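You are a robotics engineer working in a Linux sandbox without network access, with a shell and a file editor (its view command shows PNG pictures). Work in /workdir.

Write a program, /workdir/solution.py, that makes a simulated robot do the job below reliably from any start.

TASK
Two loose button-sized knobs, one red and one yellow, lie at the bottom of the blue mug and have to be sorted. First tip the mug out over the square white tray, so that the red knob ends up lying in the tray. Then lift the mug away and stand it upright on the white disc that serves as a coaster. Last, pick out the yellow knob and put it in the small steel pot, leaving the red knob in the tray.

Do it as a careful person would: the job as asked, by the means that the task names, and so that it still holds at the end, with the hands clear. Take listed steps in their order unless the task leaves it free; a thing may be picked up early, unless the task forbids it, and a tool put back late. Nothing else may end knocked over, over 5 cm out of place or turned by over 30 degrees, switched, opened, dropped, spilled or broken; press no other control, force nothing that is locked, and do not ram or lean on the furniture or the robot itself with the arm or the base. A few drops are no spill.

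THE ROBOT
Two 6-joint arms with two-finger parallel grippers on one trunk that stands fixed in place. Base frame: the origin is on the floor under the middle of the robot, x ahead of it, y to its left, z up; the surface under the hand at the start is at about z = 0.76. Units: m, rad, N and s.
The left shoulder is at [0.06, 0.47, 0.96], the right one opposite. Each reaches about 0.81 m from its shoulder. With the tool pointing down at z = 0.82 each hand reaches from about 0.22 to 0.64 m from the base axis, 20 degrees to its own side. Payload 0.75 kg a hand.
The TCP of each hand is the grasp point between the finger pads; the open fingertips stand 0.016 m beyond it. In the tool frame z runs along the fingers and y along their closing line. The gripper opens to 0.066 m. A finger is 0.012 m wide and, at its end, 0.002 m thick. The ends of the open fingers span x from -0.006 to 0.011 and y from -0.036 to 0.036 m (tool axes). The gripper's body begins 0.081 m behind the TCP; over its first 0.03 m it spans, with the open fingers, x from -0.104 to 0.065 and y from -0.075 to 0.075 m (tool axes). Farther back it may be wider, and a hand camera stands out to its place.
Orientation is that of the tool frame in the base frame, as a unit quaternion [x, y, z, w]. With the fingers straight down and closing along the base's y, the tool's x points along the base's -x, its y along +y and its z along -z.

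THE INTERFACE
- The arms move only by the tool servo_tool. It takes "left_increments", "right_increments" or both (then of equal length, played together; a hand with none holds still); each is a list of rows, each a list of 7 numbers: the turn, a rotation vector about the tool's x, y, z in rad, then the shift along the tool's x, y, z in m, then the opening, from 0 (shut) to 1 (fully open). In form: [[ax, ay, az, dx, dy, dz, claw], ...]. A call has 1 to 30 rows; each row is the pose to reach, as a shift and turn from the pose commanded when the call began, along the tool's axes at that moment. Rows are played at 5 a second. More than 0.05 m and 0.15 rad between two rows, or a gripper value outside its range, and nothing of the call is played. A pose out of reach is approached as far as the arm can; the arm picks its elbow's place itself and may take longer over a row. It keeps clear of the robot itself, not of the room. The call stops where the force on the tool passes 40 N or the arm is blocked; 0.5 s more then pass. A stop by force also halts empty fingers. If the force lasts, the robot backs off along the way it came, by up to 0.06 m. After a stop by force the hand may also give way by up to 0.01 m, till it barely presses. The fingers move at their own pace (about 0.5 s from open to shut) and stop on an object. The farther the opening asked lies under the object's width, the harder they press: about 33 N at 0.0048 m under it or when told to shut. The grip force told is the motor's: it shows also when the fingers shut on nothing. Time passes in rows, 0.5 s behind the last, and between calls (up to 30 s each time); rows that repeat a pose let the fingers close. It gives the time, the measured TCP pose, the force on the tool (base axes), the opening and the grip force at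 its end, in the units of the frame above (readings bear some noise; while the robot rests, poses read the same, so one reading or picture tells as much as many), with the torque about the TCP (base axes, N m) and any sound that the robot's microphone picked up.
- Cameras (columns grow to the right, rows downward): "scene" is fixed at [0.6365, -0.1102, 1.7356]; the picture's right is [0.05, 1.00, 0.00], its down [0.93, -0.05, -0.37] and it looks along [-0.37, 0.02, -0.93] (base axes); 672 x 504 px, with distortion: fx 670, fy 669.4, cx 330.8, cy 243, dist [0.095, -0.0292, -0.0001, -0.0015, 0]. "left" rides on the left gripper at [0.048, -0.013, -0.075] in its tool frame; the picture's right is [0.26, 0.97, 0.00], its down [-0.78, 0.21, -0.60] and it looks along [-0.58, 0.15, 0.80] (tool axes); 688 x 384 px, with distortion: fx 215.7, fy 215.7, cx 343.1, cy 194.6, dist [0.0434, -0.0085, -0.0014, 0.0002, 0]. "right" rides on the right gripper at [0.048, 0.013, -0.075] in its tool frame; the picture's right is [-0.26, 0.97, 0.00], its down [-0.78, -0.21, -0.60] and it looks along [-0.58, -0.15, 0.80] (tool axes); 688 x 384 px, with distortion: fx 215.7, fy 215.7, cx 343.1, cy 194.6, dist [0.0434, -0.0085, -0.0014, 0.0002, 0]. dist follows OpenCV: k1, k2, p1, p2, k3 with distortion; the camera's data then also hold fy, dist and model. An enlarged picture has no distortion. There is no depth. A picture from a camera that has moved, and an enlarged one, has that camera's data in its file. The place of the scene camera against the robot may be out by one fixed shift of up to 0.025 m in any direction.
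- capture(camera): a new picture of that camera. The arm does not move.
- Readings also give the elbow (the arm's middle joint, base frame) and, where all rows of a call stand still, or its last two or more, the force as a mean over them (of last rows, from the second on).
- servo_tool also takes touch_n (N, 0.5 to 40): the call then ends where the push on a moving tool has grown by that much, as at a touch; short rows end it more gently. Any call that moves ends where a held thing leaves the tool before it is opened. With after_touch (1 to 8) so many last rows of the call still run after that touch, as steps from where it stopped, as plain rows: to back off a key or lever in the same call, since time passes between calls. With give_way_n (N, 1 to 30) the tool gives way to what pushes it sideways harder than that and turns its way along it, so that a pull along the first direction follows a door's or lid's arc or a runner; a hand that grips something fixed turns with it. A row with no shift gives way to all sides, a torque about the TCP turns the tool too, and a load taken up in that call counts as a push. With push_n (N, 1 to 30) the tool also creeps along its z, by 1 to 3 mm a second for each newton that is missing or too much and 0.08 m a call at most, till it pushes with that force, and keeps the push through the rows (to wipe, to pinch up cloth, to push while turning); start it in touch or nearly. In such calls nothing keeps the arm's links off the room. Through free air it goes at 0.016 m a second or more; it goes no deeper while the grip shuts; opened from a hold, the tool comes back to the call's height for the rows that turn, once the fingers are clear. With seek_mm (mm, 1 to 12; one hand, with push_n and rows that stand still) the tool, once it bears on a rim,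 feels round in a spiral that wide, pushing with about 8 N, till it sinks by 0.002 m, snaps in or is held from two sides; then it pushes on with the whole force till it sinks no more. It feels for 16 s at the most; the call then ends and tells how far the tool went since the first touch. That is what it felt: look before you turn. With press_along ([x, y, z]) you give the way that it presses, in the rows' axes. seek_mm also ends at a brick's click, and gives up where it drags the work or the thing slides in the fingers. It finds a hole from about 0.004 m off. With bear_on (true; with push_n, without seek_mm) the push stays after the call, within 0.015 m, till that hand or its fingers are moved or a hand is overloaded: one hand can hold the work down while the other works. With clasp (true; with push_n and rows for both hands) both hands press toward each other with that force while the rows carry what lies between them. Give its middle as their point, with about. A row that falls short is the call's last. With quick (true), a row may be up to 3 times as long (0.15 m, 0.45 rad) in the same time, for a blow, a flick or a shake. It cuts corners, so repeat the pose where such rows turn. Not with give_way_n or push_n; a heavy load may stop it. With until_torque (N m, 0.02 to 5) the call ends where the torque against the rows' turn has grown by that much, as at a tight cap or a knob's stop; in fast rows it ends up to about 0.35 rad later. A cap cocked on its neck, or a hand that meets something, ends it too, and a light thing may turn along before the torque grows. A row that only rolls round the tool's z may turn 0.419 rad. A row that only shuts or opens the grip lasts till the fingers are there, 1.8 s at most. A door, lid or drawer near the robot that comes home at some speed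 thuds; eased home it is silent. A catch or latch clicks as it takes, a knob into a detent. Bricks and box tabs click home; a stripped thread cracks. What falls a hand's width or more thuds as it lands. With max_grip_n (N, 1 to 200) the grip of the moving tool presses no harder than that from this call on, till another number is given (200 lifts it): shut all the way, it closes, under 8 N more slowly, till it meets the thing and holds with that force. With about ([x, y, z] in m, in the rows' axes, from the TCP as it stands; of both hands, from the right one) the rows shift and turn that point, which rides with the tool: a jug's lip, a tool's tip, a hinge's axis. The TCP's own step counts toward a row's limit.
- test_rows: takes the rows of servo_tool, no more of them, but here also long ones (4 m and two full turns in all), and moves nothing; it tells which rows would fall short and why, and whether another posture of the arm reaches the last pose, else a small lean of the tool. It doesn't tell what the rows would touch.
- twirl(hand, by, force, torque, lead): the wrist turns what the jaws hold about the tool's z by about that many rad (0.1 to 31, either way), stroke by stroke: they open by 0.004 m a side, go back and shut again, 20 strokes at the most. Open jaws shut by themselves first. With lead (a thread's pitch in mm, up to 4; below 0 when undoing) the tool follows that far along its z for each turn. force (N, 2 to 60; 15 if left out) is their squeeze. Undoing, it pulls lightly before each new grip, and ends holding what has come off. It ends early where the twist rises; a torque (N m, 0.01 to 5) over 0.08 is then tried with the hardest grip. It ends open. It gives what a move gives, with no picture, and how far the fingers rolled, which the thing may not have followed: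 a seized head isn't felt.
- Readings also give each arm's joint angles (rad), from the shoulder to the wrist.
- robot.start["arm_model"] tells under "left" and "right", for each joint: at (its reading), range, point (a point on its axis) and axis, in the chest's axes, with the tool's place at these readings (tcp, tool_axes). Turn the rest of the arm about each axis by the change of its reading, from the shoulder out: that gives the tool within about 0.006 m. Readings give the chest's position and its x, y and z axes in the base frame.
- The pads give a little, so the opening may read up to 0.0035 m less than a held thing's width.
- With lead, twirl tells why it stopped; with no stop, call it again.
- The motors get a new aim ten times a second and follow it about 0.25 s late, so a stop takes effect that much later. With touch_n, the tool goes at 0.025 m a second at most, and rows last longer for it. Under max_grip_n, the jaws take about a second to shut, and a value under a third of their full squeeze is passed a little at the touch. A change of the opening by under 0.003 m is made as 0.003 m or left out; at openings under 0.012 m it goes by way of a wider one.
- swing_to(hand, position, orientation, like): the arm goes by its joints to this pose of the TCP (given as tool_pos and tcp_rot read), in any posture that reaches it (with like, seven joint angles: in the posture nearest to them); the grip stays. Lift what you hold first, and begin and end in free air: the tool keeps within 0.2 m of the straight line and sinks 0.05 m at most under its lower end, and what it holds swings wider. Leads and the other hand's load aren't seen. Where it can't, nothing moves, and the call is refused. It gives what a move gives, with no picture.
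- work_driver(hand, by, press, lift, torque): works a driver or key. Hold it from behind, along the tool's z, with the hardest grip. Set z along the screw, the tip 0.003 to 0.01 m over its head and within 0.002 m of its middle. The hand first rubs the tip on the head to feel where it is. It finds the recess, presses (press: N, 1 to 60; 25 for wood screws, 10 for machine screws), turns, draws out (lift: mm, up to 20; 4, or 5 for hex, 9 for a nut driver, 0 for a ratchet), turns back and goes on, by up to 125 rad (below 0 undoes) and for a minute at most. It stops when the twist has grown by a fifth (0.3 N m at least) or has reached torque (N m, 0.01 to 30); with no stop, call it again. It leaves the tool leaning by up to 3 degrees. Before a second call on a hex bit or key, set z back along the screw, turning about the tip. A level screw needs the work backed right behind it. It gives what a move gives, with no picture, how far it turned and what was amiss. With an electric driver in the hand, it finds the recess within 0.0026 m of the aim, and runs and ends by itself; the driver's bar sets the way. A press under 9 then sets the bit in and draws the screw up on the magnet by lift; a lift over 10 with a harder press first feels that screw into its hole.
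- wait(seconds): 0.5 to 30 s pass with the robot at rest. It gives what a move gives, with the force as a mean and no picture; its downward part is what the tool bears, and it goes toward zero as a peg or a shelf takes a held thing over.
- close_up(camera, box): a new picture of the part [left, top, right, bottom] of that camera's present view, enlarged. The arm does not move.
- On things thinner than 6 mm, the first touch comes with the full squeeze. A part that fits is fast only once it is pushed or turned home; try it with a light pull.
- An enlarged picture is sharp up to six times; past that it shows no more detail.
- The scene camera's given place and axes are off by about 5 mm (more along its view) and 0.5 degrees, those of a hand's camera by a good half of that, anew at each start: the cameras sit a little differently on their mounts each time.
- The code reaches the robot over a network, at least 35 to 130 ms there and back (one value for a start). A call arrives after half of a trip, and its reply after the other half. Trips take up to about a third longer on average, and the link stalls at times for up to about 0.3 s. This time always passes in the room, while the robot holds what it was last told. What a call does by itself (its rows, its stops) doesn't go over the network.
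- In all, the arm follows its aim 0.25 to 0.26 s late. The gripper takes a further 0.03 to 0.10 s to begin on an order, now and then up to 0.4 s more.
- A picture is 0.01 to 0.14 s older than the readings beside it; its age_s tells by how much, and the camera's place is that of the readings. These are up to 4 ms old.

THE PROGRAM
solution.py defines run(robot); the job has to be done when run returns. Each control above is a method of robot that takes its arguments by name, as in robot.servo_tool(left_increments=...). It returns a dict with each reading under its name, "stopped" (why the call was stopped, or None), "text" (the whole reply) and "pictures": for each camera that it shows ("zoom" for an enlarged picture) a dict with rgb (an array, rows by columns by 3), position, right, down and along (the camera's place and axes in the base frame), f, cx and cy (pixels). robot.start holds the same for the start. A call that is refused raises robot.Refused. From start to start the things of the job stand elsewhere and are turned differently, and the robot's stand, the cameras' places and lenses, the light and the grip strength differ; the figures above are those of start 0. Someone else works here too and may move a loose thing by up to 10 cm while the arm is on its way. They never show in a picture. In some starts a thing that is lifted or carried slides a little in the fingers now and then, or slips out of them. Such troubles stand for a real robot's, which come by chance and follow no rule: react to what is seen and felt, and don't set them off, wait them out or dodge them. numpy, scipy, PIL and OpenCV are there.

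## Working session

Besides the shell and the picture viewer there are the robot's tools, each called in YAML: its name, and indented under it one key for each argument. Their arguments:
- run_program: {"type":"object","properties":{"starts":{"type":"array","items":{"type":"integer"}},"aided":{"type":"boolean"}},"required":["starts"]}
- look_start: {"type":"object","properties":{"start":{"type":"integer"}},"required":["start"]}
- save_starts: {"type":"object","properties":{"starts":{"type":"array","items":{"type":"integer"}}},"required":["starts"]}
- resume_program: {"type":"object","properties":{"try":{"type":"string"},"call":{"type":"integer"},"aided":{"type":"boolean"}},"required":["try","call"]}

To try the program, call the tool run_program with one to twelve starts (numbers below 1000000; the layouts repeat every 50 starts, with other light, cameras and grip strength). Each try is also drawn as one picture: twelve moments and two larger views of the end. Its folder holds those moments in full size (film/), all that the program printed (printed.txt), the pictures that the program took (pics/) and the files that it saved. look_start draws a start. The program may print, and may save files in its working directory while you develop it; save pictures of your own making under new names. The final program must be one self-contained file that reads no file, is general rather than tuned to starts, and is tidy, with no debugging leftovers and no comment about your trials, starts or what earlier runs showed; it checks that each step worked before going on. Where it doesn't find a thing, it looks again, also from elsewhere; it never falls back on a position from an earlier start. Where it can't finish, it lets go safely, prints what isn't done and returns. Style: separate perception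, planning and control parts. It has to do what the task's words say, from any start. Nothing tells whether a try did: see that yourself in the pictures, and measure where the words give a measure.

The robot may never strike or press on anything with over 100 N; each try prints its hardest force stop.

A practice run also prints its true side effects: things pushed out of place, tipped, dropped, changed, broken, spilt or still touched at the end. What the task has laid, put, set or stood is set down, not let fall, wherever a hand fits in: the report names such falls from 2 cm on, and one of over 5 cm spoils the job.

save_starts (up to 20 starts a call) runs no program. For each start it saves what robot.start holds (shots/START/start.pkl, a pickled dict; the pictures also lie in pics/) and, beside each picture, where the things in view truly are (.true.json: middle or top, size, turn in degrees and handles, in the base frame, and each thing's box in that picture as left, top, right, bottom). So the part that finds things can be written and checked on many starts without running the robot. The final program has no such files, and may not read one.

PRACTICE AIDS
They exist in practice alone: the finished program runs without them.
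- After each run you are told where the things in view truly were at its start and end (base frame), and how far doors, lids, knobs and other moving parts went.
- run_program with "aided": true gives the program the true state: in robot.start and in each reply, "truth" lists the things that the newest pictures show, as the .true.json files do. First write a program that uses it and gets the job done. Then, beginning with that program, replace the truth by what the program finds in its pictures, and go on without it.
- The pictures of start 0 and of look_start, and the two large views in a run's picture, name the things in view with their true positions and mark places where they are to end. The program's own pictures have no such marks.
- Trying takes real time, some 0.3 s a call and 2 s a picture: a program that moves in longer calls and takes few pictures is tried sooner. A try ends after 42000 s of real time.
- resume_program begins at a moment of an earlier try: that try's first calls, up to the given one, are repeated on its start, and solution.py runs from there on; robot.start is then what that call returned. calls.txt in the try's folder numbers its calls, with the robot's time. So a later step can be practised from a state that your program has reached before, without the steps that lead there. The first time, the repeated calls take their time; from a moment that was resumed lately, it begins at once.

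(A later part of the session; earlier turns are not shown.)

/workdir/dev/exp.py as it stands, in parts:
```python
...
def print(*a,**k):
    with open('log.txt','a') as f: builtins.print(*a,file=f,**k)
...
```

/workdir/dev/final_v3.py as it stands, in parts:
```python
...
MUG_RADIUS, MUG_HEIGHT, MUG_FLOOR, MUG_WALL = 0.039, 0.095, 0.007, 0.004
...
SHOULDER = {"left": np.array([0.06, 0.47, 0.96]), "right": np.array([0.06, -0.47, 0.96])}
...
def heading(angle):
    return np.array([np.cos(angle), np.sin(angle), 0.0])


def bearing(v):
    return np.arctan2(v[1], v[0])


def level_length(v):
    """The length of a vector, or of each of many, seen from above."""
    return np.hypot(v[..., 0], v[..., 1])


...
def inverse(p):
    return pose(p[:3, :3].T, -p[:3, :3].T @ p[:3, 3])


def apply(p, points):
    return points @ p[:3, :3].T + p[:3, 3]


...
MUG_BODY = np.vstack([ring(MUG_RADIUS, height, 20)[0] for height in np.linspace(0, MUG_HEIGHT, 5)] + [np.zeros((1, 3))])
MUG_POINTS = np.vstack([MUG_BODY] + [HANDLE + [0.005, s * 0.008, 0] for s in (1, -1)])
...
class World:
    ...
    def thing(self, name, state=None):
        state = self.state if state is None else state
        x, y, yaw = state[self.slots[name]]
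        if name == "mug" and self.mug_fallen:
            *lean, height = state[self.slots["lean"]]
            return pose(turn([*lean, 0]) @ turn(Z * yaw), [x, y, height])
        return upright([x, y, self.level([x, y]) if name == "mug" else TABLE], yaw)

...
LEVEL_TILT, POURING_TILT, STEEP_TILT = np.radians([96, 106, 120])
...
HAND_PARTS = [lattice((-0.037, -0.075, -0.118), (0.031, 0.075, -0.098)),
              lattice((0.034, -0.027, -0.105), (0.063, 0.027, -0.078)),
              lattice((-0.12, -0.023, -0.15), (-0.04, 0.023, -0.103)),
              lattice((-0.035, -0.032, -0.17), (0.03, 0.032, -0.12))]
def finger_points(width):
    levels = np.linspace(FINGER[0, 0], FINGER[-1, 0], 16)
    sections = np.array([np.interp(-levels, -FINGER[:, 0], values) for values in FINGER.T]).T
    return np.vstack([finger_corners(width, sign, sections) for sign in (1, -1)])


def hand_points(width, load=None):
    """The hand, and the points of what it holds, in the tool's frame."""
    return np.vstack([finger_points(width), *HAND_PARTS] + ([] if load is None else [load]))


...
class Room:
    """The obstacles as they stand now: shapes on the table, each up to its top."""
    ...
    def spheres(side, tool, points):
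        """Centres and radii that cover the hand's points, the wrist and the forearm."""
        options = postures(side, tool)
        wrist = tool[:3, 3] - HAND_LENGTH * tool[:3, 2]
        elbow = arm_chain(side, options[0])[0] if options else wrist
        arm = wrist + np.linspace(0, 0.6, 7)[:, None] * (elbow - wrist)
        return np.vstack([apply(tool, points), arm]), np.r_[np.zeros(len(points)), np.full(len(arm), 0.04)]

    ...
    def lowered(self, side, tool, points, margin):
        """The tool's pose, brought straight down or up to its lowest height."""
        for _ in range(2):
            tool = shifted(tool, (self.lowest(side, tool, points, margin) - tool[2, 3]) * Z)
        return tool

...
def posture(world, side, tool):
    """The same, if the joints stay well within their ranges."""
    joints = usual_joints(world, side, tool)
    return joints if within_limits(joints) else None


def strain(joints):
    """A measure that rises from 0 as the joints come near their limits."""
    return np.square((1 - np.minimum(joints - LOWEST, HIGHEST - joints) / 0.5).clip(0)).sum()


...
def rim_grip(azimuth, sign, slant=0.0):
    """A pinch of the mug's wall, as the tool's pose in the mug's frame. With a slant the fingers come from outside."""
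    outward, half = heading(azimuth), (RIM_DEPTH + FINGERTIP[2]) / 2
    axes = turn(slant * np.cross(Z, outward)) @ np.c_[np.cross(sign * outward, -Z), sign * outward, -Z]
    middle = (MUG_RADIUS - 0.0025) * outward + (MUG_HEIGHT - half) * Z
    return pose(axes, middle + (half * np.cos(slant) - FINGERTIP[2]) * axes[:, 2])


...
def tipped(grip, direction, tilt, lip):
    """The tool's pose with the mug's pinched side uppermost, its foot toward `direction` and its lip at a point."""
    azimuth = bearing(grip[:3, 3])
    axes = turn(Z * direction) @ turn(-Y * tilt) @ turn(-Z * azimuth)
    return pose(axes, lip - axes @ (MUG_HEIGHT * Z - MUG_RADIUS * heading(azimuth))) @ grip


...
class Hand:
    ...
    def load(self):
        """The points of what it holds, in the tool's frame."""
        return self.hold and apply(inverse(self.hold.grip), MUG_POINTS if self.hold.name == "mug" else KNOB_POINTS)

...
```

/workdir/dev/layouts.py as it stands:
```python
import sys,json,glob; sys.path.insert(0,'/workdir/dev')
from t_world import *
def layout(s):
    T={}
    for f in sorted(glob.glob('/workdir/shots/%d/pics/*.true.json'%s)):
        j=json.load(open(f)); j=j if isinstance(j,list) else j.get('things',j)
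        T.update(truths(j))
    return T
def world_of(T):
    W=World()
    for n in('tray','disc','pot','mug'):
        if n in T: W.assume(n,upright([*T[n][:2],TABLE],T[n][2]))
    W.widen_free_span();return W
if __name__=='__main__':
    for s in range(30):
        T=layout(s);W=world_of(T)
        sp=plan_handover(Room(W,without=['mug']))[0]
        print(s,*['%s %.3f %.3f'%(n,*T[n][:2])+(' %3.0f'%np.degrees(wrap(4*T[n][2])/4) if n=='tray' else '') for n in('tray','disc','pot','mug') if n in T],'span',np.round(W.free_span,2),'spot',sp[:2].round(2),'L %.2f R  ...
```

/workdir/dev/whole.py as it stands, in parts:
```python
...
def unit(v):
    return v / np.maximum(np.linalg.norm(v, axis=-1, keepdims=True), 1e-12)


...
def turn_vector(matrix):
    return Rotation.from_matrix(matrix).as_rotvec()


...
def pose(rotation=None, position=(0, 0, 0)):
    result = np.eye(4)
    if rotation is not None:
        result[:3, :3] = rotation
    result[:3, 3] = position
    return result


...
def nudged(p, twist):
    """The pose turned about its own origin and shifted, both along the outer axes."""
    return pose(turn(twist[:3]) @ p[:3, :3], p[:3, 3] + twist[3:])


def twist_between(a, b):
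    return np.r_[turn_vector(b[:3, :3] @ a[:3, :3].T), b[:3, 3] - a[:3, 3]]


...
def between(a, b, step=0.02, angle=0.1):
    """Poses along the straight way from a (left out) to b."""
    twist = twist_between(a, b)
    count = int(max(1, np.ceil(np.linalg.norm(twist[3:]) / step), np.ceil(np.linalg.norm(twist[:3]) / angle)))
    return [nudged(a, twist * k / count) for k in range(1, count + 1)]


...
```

```bash
cd /workdir; cat > solution.py <<'E'
import sys; sys.path.insert(0,'/workdir/dev')
from whole import *
np.set_printoptions(precision=3,suppress=True)
def run(robot):
    s=robot.start;last=None;still=0
    def watch(n):
        nonlocal last,still
        for i in range(n):
            r=robot.capture(camera='scene');T=r['truth']
            k=[(np.round(np.array(t['centre'])*1e3).astype(int).tolist(),t['tilt']) for t in T if t['name']=='spare knob']
            if k!=last: print(i,[t['tilt'] for t in T if t['name']=='mug'],*k)
            still=still+1 if k==last else 0;last=k
            if still>3: still=0;return
    watch(30)
    R=Rotation.from_quat(s['left_tcp_rot']).as_matrix()
    print('tool',s['left_tool_pos'],R)
    for j in range(3):
        if max(p[0][2] for p in last)<790: break
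        ax=R.T@unit(np.cross(R[:,2],Z))*0.035;d=R.T@(0.008*Z)
        robot.servo_tool(left_increments=[[*ax.tolist(),*d.tolist(),0]]);print('tilt');watch(25)
E
```

```text
(no output)
```

resume_program:
  try: "058_start1038"
  call: 62
  aided: true

```text
start 1038: the program ran to its end; ended at 121 s after 16 calls; force stops 0; side effects: tea mug tipped; tea mug is still touched; picture: runs/061_start1038/film.png
truly, at the start (base frame, m): mug middle [0.424, -0.393, 0.807], turned 138.0 degrees; badge tub middle [0.381, -0.15, 0.775], turned -96.0 degrees; spare knob middle [0.445, -0.412, 0.775], turned 138.0 degrees; badge tub top [0.381, -0.15, 0.763], turned -96.0 degrees; blank disc middle [0.43, 0.12, 0.761], turned -90.0 degrees; spare knob middle [0.429, -0.398, 0.775], turned 138.0 degrees; cleaning pot middle [0.276, 0.12, 0.803], turned 103.0 degrees; drum machine first step key middle [0.529, -0.546, 0.808], slid to -0.0 (shut 0.0, open 0.003); mixer sixth channel fader middle [0.554, -0.335, 0.829], slid to 0.0 (shut 0.0, open 0.066); drum machine second step key middle [0.529, -0.581, 0.808], slid to -0.0 (shut 0.0, open 0.003); cell tester lid middle [0.553, 0.29, 0.82], turned to -0.0 degrees (shut 0.0, open 100.0); drum machine third step key middle [0.529, -0.617, 0.808], slid to -0.0 (shut 0.0, open 0.003); mixer main fader middle [0.62, -0.418, 0.829], slid to 0.066 (shut 0.0, open 0.066); mixer fifth channel fader middle [0.554, -0.281, 0.829], slid to 0.0 (shut 0.0, open 0.066); charging pad middle [0.59, 0.435, 0.766], turned -90.0 degrees; drum machine voice selector middle [0.607, -0.555, 0.814], turned to 0.0 degrees (shut 0.0, open 120.0)
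truly, at the end (base frame, m): mug middle [0.436, -0.148, 0.861], turned 22.0 degrees; badge tub middle [0.381, -0.15, 0.775], turned -96.0 degrees; spare knob middle [0.284, -0.077, 0.772], turned 136.0 degrees; badge tub top [0.381, -0.15, 0.763], turned -96.0 degrees; blank disc middle [0.43, 0.12, 0.761], turned -90.0 degrees; spare knob middle [0.371, -0.042, 0.772], turned 179.0 degrees; cleaning pot middle [0.276, 0.12, 0.803], turned 103.0 degrees; mixer second channel fader middle [0.554, -0.119, 0.829], slid to 0.0 (shut 0.0, open 0.066); mixer third channel fader middle [0.554, -0.173, 0.829], slid to 0.0 (shut 0.0, open 0.066); mixer fourth channel fader middle [0.554, -0.227, 0.829], slid to 0.0 (shut 0.0, open 0.066); mixer first channel fader middle [0.587, -0.065, 0.829], slid to 0.033 (shut 0.0, open 0.066); cassette recorder stop key middle [0.53, 0.043, 0.819], slid to -0.0 (shut 0.0, open 0.003); mixer fifth channel fader middle [0.554, -0.281, 0.829], slid to 0.0 (shut 0.0, open 0.066); cassette recorder forward key middle [0.53, 0.074, 0.819], slid to -0.0 (shut 0.0, open 0.003); cassette recorder level knob middle [0.583, 0.049, 0.825], turned to 135.0 degrees (shut 0.0, open 270.0); mixer second channel mute switch middle [0.657, -0.119, 0.827], turned to -7.0 degrees (shut -7.0, open 7.0)
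truly, parts that move: drum machine first step key slides from 0 (shut) to 3 (open) mm: -0 at the start, -0 to -0 on the way, -0 at the end; mixer sixth channel fader slides from 0 (shut) to 66 (open) mm: 0 at the start, 0 to 0 on the way, 0 at the end; drum machine second step key slides from 0 (shut) to 3 (open) mm: -0 at the start, -0 to -0 on the way, -0 at the end; cell tester lid turns from 0 (shut) to 100 (open) degrees: -0 at the start, -0 to -0 on the way, -0 at the end; drum machine third step key slides from 0 (shut) to 3 (open) mm: -0 at the start, -0 to -0 on the way, -0 at the end; mixer main fader slides from 0 (shut) to 66 (open) mm: 66 at the start, 66 to 66 on the way, 66 at the end; mixer fifth channel fader slides from 0 (shut) to 66 (open) mm: 0 at the start, 0 to 0 on the way, 0 at the end; drum machine voice selector turns from 0 (shut) to 120 (open) degrees: 0 at the start, 0 to 0 on the way, 0 at the end
0 [108] ([448, -182, 855], 122) ([460, -169, 856], 118)
1 [108] ([448, -182, 855], 122) ([460, -169, 855], 118)
tool [0.3975, -0.1274, 0.9028] [[ 0.66  -0.258  0.705]
 [ 0.751  0.249 -0.612]
 [-0.018  0.933  0.358]]
tilt
0 [110] ([355, -101, 774], 169) ([330, -71, 780], 105)
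1 [110] ([318, -90, 782], 58) ([323, -40, 781], 110)
2 [110] ([296, -87, 778], 25) ([355, -53, 776], 127)
3 [110] ([282, -79, 774], 8) ([369, -48, 772], 178)
4 [110] ([284, -77, 772], 0) ([371, -42, 772], 180)
```

```bash
cd /workdir; cp dev/final_v3.py solution.py; cat > /tmp/lip.py <<'E'
import os;os.environ['OMP_NUM_THREADS']=os.environ['OPENBLAS_NUM_THREADS']='1'
import sys,pickle;sys.path.insert(0,'/workdir/dev')
from layouts import *
from multiprocessing import Pool
names=['table','floor','wall','device','platform','pot']
def binding(room,side,tool,points,margin):
    centres,radii=room.spheres(side,tool,points);best=(-9,)
    for n,(top,distance) in zip(names,room.floors+room.obstacles):
        sq=(radii+margin)**2-distance(centres).clip(0)**2
        v=np.where(sq>0,top+np.sqrt(sq.clip(0))-centres[:,2],-9);i=v.argmax()
        if v[i]>best[0]:
            nf=len(finger_points(0));ends=np.cumsum([nf]+[len(p) for p in HAND_PARTS]+[len(MUG_BODY),16,1,6])
            best=(v[i],n,['finger','rail','cam','bracket','housing','mug','handle','wrist','forearm'][np.searchsorted(ends,i,'right')])
    return best[1:]
def one(a):
    s,az=a;W=world_of(layout(s));W.known.discard('mug');room=Room(W);out=[]
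    for sign in(1,-1):
        grip=rim_grip(np.radians(az),sign);pts=hand_points(MUG_WALL,apply(inverse(grip),MUG_POINTS));tray=W.thing('tray');O=[]
        for u,v,d in itertools.product(*[np.linspace(-.06,.06,7)]*2,np.radians(np.arange(-180,180,10))):
            lip=apply(tray,np.array([u,v,.05]))
            if np.cos(d-bearing(lip-SHOULDER['left']))<0: continue
            tool=tipped(grip,d,POURING_TILT,lip);q=posture(W,'left',tool)
            if q is not None:
                low=room.lowered('left',tool,pts,.011);h=low[2,3]-tool[2,3]
                O.append((h+.05,level_length(lip-.045*heading(d)-tray[:3,3]),strain(q),d,lip,low))
        if not O: continue
        for tag,key in(('now',lambda o:o[0]/.01+(o[1]/.035)**2+o[2]),('low',lambda o:o[0]/.003+(o[1]/.035)**2+o[2])):
            o=min(O,key=key);out.append((tag,key(o),'%s lip %d miss %d str %.1f %s'%(tag,o[0]*1e3,o[1]*1e3,o[2],'/'.join(binding(room,'left',o[5],pts,.011)))))
    return s,[min((o for o in out if o[0]==t),key=lambda o:o[1])[2] for t in('now','low')] if out else None
R=pickle.load(open('/tmp/chain_r3.pkl','rb'))
with Pool(2) as p:
    for s,o in p.map(one,[(r['case'][0],round(r['az'])) for r in R if r['lip']>.044]): print(s,o)
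E
time python3 /tmp/lip.py
```

```text
0 ['now lip 56 miss 17 str 0.8 wall/wrist', 'low lip 51 miss 34 str 0.9 wall/wrist']
1 ['now lip 40 miss 25 str 0.6 floor/rail', 'low lip 40 miss 25 str 0.6 floor/rail']
3 ['now lip 49 miss 7 str 0.7 pot/forearm', 'low lip 40 miss 45 str 0.6 floor/rail']
4 ['now lip 53 miss 10 str 1.0 pot/forearm', 'low lip 47 miss 49 str 0.9 pot/forearm']
8 ['now lip 47 miss 8 str 0.7 wall/wrist', 'low lip 47 miss 8 str 0.7 wall/wrist']
12 ['now lip 49 miss 11 str 0.7 wall/wrist', 'low lip 45 miss 43 str 0.4 platform/forearm']
14 ['now lip 54 miss 5 str 0.6 pot/forearm', 'low lip 49 miss 28 str 0.6 pot/forearm']
18 ['now lip 47 miss 28 str 0.8 wall/wrist', 'low lip 47 miss 28 str 0.8 wall/wrist']
19 ['now lip 45 miss 4 str 0.5 wall/wrist', 'low lip 40 miss 25 str 0.6 floor/rail']
20 ['now lip 40 miss 45 str 0.9 floor/rail', 'low lip 40 miss 45 str 0.9 floor/rail']
22 ['now lip 57 miss 11 str 1.4 platform/forearm', 'low lip 41 miss 63 str 1.0 pot/forearm']
28 ['now lip 45 miss 4 str 0.2 wall/wrist', 'low lip 40 miss 22 str 0.4 floor/rail']
30 ['now lip 55 miss 16 str 0.9 pot/bracket', 'low lip 48 miss 49 str 0.9 wall/wrist']
31 ['now lip 47 miss 8 str 0.7 wall/wrist', 'low lip 47 miss 8 str 0.7 wall/wrist']
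32 ['now lip 42 miss 34 str 0.9 pot/bracket', 'low lip 42 miss 34 str 0.9 pot/bracket']
33 ['now lip 40 miss 24 str 0.7 floor/rail', 'low lip 40 miss 24 str 0.7 floor/rail']
36 ['now lip 58 miss 5 str 1.0 wall/wrist', 'low lip 55 miss 11 str 1.5 wall/wrist']
38 ['now lip 53 miss 48 str 1.1 wall/wrist', 'low lip 53 miss 48 str 1.1 wall/wrist']
41 ['now lip 40 miss 22 str 0.5 floor/rail', 'low lip 40 miss 22 str 0.5 floor/rail']
44 ['now lip 40 miss 25 str 0.6 floor/rail', 'low lip 40 miss 25 str 0.6 floor/rail']
46 ['now lip 45 miss 5 str 0.8 wall/wrist', 'low lip 40 miss 25 str 0.9 floor/rail']
48 ['now lip 42 miss 21 str 0.3 wall/wrist', 'low lip 42 miss 21 str 0.3 wall/wrist']
49 ['now lip 40 miss 61 str 1.6 floor/rail', 'low lip 40 miss 61 str 1.6 floor/rail']
real	0m11.937s
user	0m22.173s
sys	0m0.088s
```

```bash
cd /workdir; cat > solution.py <<'E'
import sys; sys.path.insert(0,'/workdir/dev')
from whole import *
np.set_printoptions(precision=3,suppress=True)
def run(robot):
    s=robot.start
    A=pose(Rotation.from_quat(s['left_tcp_rot']).as_matrix(),s['left_tool_pos'])
    B=pose(Rotation.from_matrix([[.66,-.258,.705],[.751,.249,-.612],[-.018,.933,.358]]).as_matrix(),[.3975,-.1274,.9028])
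    def watch(tag):
        T=robot.capture(camera='scene')['truth']
        k=[(np.round(np.array(t['centre'])*1e3).astype(int).tolist(),t['tilt']) for t in T if t['name']=='spare knob']
        print(tag,[t['tilt'] for t in T if t['name']=='mug'],*k);return max(p[0][2] for p in k)<790
    def go(a,ps):
        rows=[[*turn_vector((inverse(a)@p)[:3,:3]).tolist(),*(inverse(a)@p)[:3,3].tolist(),0] for p in ps]
        return robot.servo_tool(left_increments=rows)
    watch('start');cur=A;tw=twist_between(A,B)
    for share in(.4,.55,.7,.85):
        C=nudged(A,tw*share);r=go(cur,between(cur,C,.01,.012));cur=C
        if watch('tilt %.2f z %.3f'%(share,r['left_tool_pos'][2])): return
        for sign in(1,-1):
            rows=[[0,0,sign*a,0,0,0,0] for a in(.06,.12,.18,.24,.3,.3,.24,.18,.12,.06,0)]
            robot.servo_tool(left_increments=rows,about=[0,-.0365,0])
            if watch('roll %d'%sign): return
E
```

```text
(no output)
```

resume_program:
  try: "058_start1038"
  call: 61
  aided: true

```text
start 1038: the program ran to its end; ended at 129 s after 13 calls; force stops 0; side effects: tea mug tipped; tea mug is still touched; picture: runs/062_start1038/film.png
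truly, at the start (base frame, m): mug middle [0.424, -0.393, 0.807], turned 138.0 degrees; badge tub middle [0.381, -0.15, 0.775], turned -96.0 degrees; spare knob middle [0.445, -0.412, 0.775], turned 138.0 degrees; badge tub top [0.381, -0.15, 0.763], turned -96.0 degrees; blank disc middle [0.43, 0.12, 0.761], turned -90.0 degrees; spare knob middle [0.429, -0.398, 0.775], turned 138.0 degrees; cleaning pot middle [0.276, 0.12, 0.803], turned 103.0 degrees; drum machine first step key middle [0.529, -0.546, 0.808], slid to -0.0 (shut 0.0, open 0.003); mixer sixth channel fader middle [0.554, -0.335, 0.829], slid to 0.0 (shut 0.0, open 0.066); drum machine second step key middle [0.529, -0.581, 0.808], slid to -0.0 (shut 0.0, open 0.003); cell tester lid middle [0.553, 0.29, 0.82], turned to -0.0 degrees (shut 0.0, open 100.0); drum machine third step key middle [0.529, -0.617, 0.808], slid to -0.0 (shut 0.0, open 0.003); mixer main fader middle [0.62, -0.418, 0.829], slid to 0.066 (shut 0.0, open 0.066); mixer fifth channel fader middle [0.554, -0.281, 0.829], slid to 0.0 (shut 0.0, open 0.066); charging pad middle [0.59, 0.435, 0.766], turned -90.0 degrees; drum machine voice selector middle [0.607, -0.555, 0.814], turned to 0.0 degrees (shut 0.0, open 120.0)
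truly, at the end (base frame, m): mug middle [0.442, -0.147, 0.833], turned 33.0 degrees; badge tub middle [0.381, -0.15, 0.775], turned -96.0 degrees; spare knob middle [0.338, -0.105, 0.772], turned 117.0 degrees; badge tub top [0.381, -0.15, 0.763], turned -96.0 degrees; blank disc middle [0.43, 0.12, 0.761], turned -90.0 degrees; spare knob middle [0.401, -0.101, 0.773], turned 40.0 degrees; cleaning pot middle [0.276, 0.12, 0.803], turned 103.0 degrees; mixer second channel fader middle [0.554, -0.119, 0.829], slid to 0.0 (shut 0.0, open 0.066); mixer third channel fader middle [0.554, -0.173, 0.829], slid to 0.0 (shut 0.0, open 0.066); mixer fourth channel fader middle [0.554, -0.227, 0.829], slid to 0.0 (shut 0.0, open 0.066); mixer first channel fader middle [0.587, -0.065, 0.829], slid to 0.033 (shut 0.0, open 0.066); mixer fifth channel fader middle [0.554, -0.281, 0.829], slid to 0.0 (shut 0.0, open 0.066); cassette recorder stop key middle [0.53, 0.043, 0.819], slid to -0.0 (shut 0.0, open 0.003); cassette recorder forward key middle [0.53, 0.074, 0.819], slid to -0.0 (shut 0.0, open 0.003); mixer second channel mute switch middle [0.657, -0.119, 0.827], turned to -7.0 degrees (shut -7.0, open 7.0); cassette recorder level knob middle [0.583, 0.049, 0.825], turned to 135.0 degrees (shut 0.0, open 270.0)
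truly, parts that move: drum machine first step key slides from 0 (shut) to 3 (open) mm: -0 at the start, -0 to -0 on the way, -0 at the end; mixer sixth channel fader slides from 0 (shut) to 66 (open) mm: 0 at the start, 0 to 0 on the way, 0 at the end; drum machine second step key slides from 0 (shut) to 3 (open) mm: -0 at the start, -0 to -0 on the way, -0 at the end; cell tester lid turns from 0 (shut) to 100 (open) degrees: -0 at the start, -0 to -0 on the way, -0 at the end; drum machine third step key slides from 0 (shut) to 3 (open) mm: -0 at the start, -0 to -0 on the way, -0 at the end; mixer main fader slides from 0 (shut) to 66 (open) mm: 66 at the start, 66 to 66 on the way, 66 at the end; mixer fifth channel fader slides from 0 (shut) to 66 (open) mm: 0 at the start, 0 to 0 on the way, 0 at the end; drum machine voice selector turns from 0 (shut) to 120 (open) degrees: 0 at the start, 0 to 0 on the way, 0 at the end
start [94] ([451, -188, 821], 109) ([463, -175, 821], 105)
tilt 0.40 z 0.898 [100] ([455, -186, 840], 115) ([467, -173, 841], 111)
roll 1 [100] ([451, -187, 830], 115) ([463, -174, 829], 110)
roll -1 [100] ([454, -182, 825], 114) ([466, -169, 826], 110)
tilt 0.55 z 0.890 [102] ([453, -183, 834], 116) ([465, -171, 834], 112)
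roll 1 [102] ([451, -187, 838], 117) ([463, -174, 838], 113)
roll -1 [102] ([338, -105, 772], 0) ([400, -101, 773], 97)
```

```bash
cd /workdir && cp dev/final_v3.py solution.py && cat dev/build.sh && wc -l dev/src/*.py solution.py && ls dev | head -80
```

```text
#!/bin/bash
# concatenate parts
cd /workdir
cat dev/src/*.py > dev/whole.py
if [ "$1" = final ]; then cp dev/whole.py solution.py; fi
   183 dev/src/a_base.py
   859 dev/src/b_view.py
   502 dev/src/c_plan.py
   184 dev/src/d_control.py
   616 dev/src/e_job.py
  2344 solution.py
  4688 total
__pycache__
build.sh
chain_impl.py
core0.py
drop.py
drv.py
drv_drag.py
drv_drop.py
drv_keep.py
drv_knob.py
drv_miss.py
drv_res.py
drv_right.py
drv_rock.py
e_knob.py
ed.py
errfit.py
exp.py
final_v1.py
final_v2.py
final_v3.py
fing.py
fit0.py
fstat.py
knobset.pkl
layouts.py
lg.sh
lib.py
mk_knobset.py
mont.py
moves.py
pnp.py
regress.py
replay.py
res.json
s_knob.py
src
src_v2_backup
src_v3_backup
sum.sh
t_bias.py
t_cand.py
t_chain.py
t_edges.py
t_fallen.py
t_finger.py
t_finger2.py
t_held.py
t_held2.py
t_held3.py
t_knob.py
t_knobcrop.py
t_knobview.py
t_layouts.py
t_rimbias.py
t_scene.py
t_seq.py
t_shape.py
t_track.py
t_truecam.py
t_world.py
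v_knob.py
whole.py
wrap.py
x_stop.py
```

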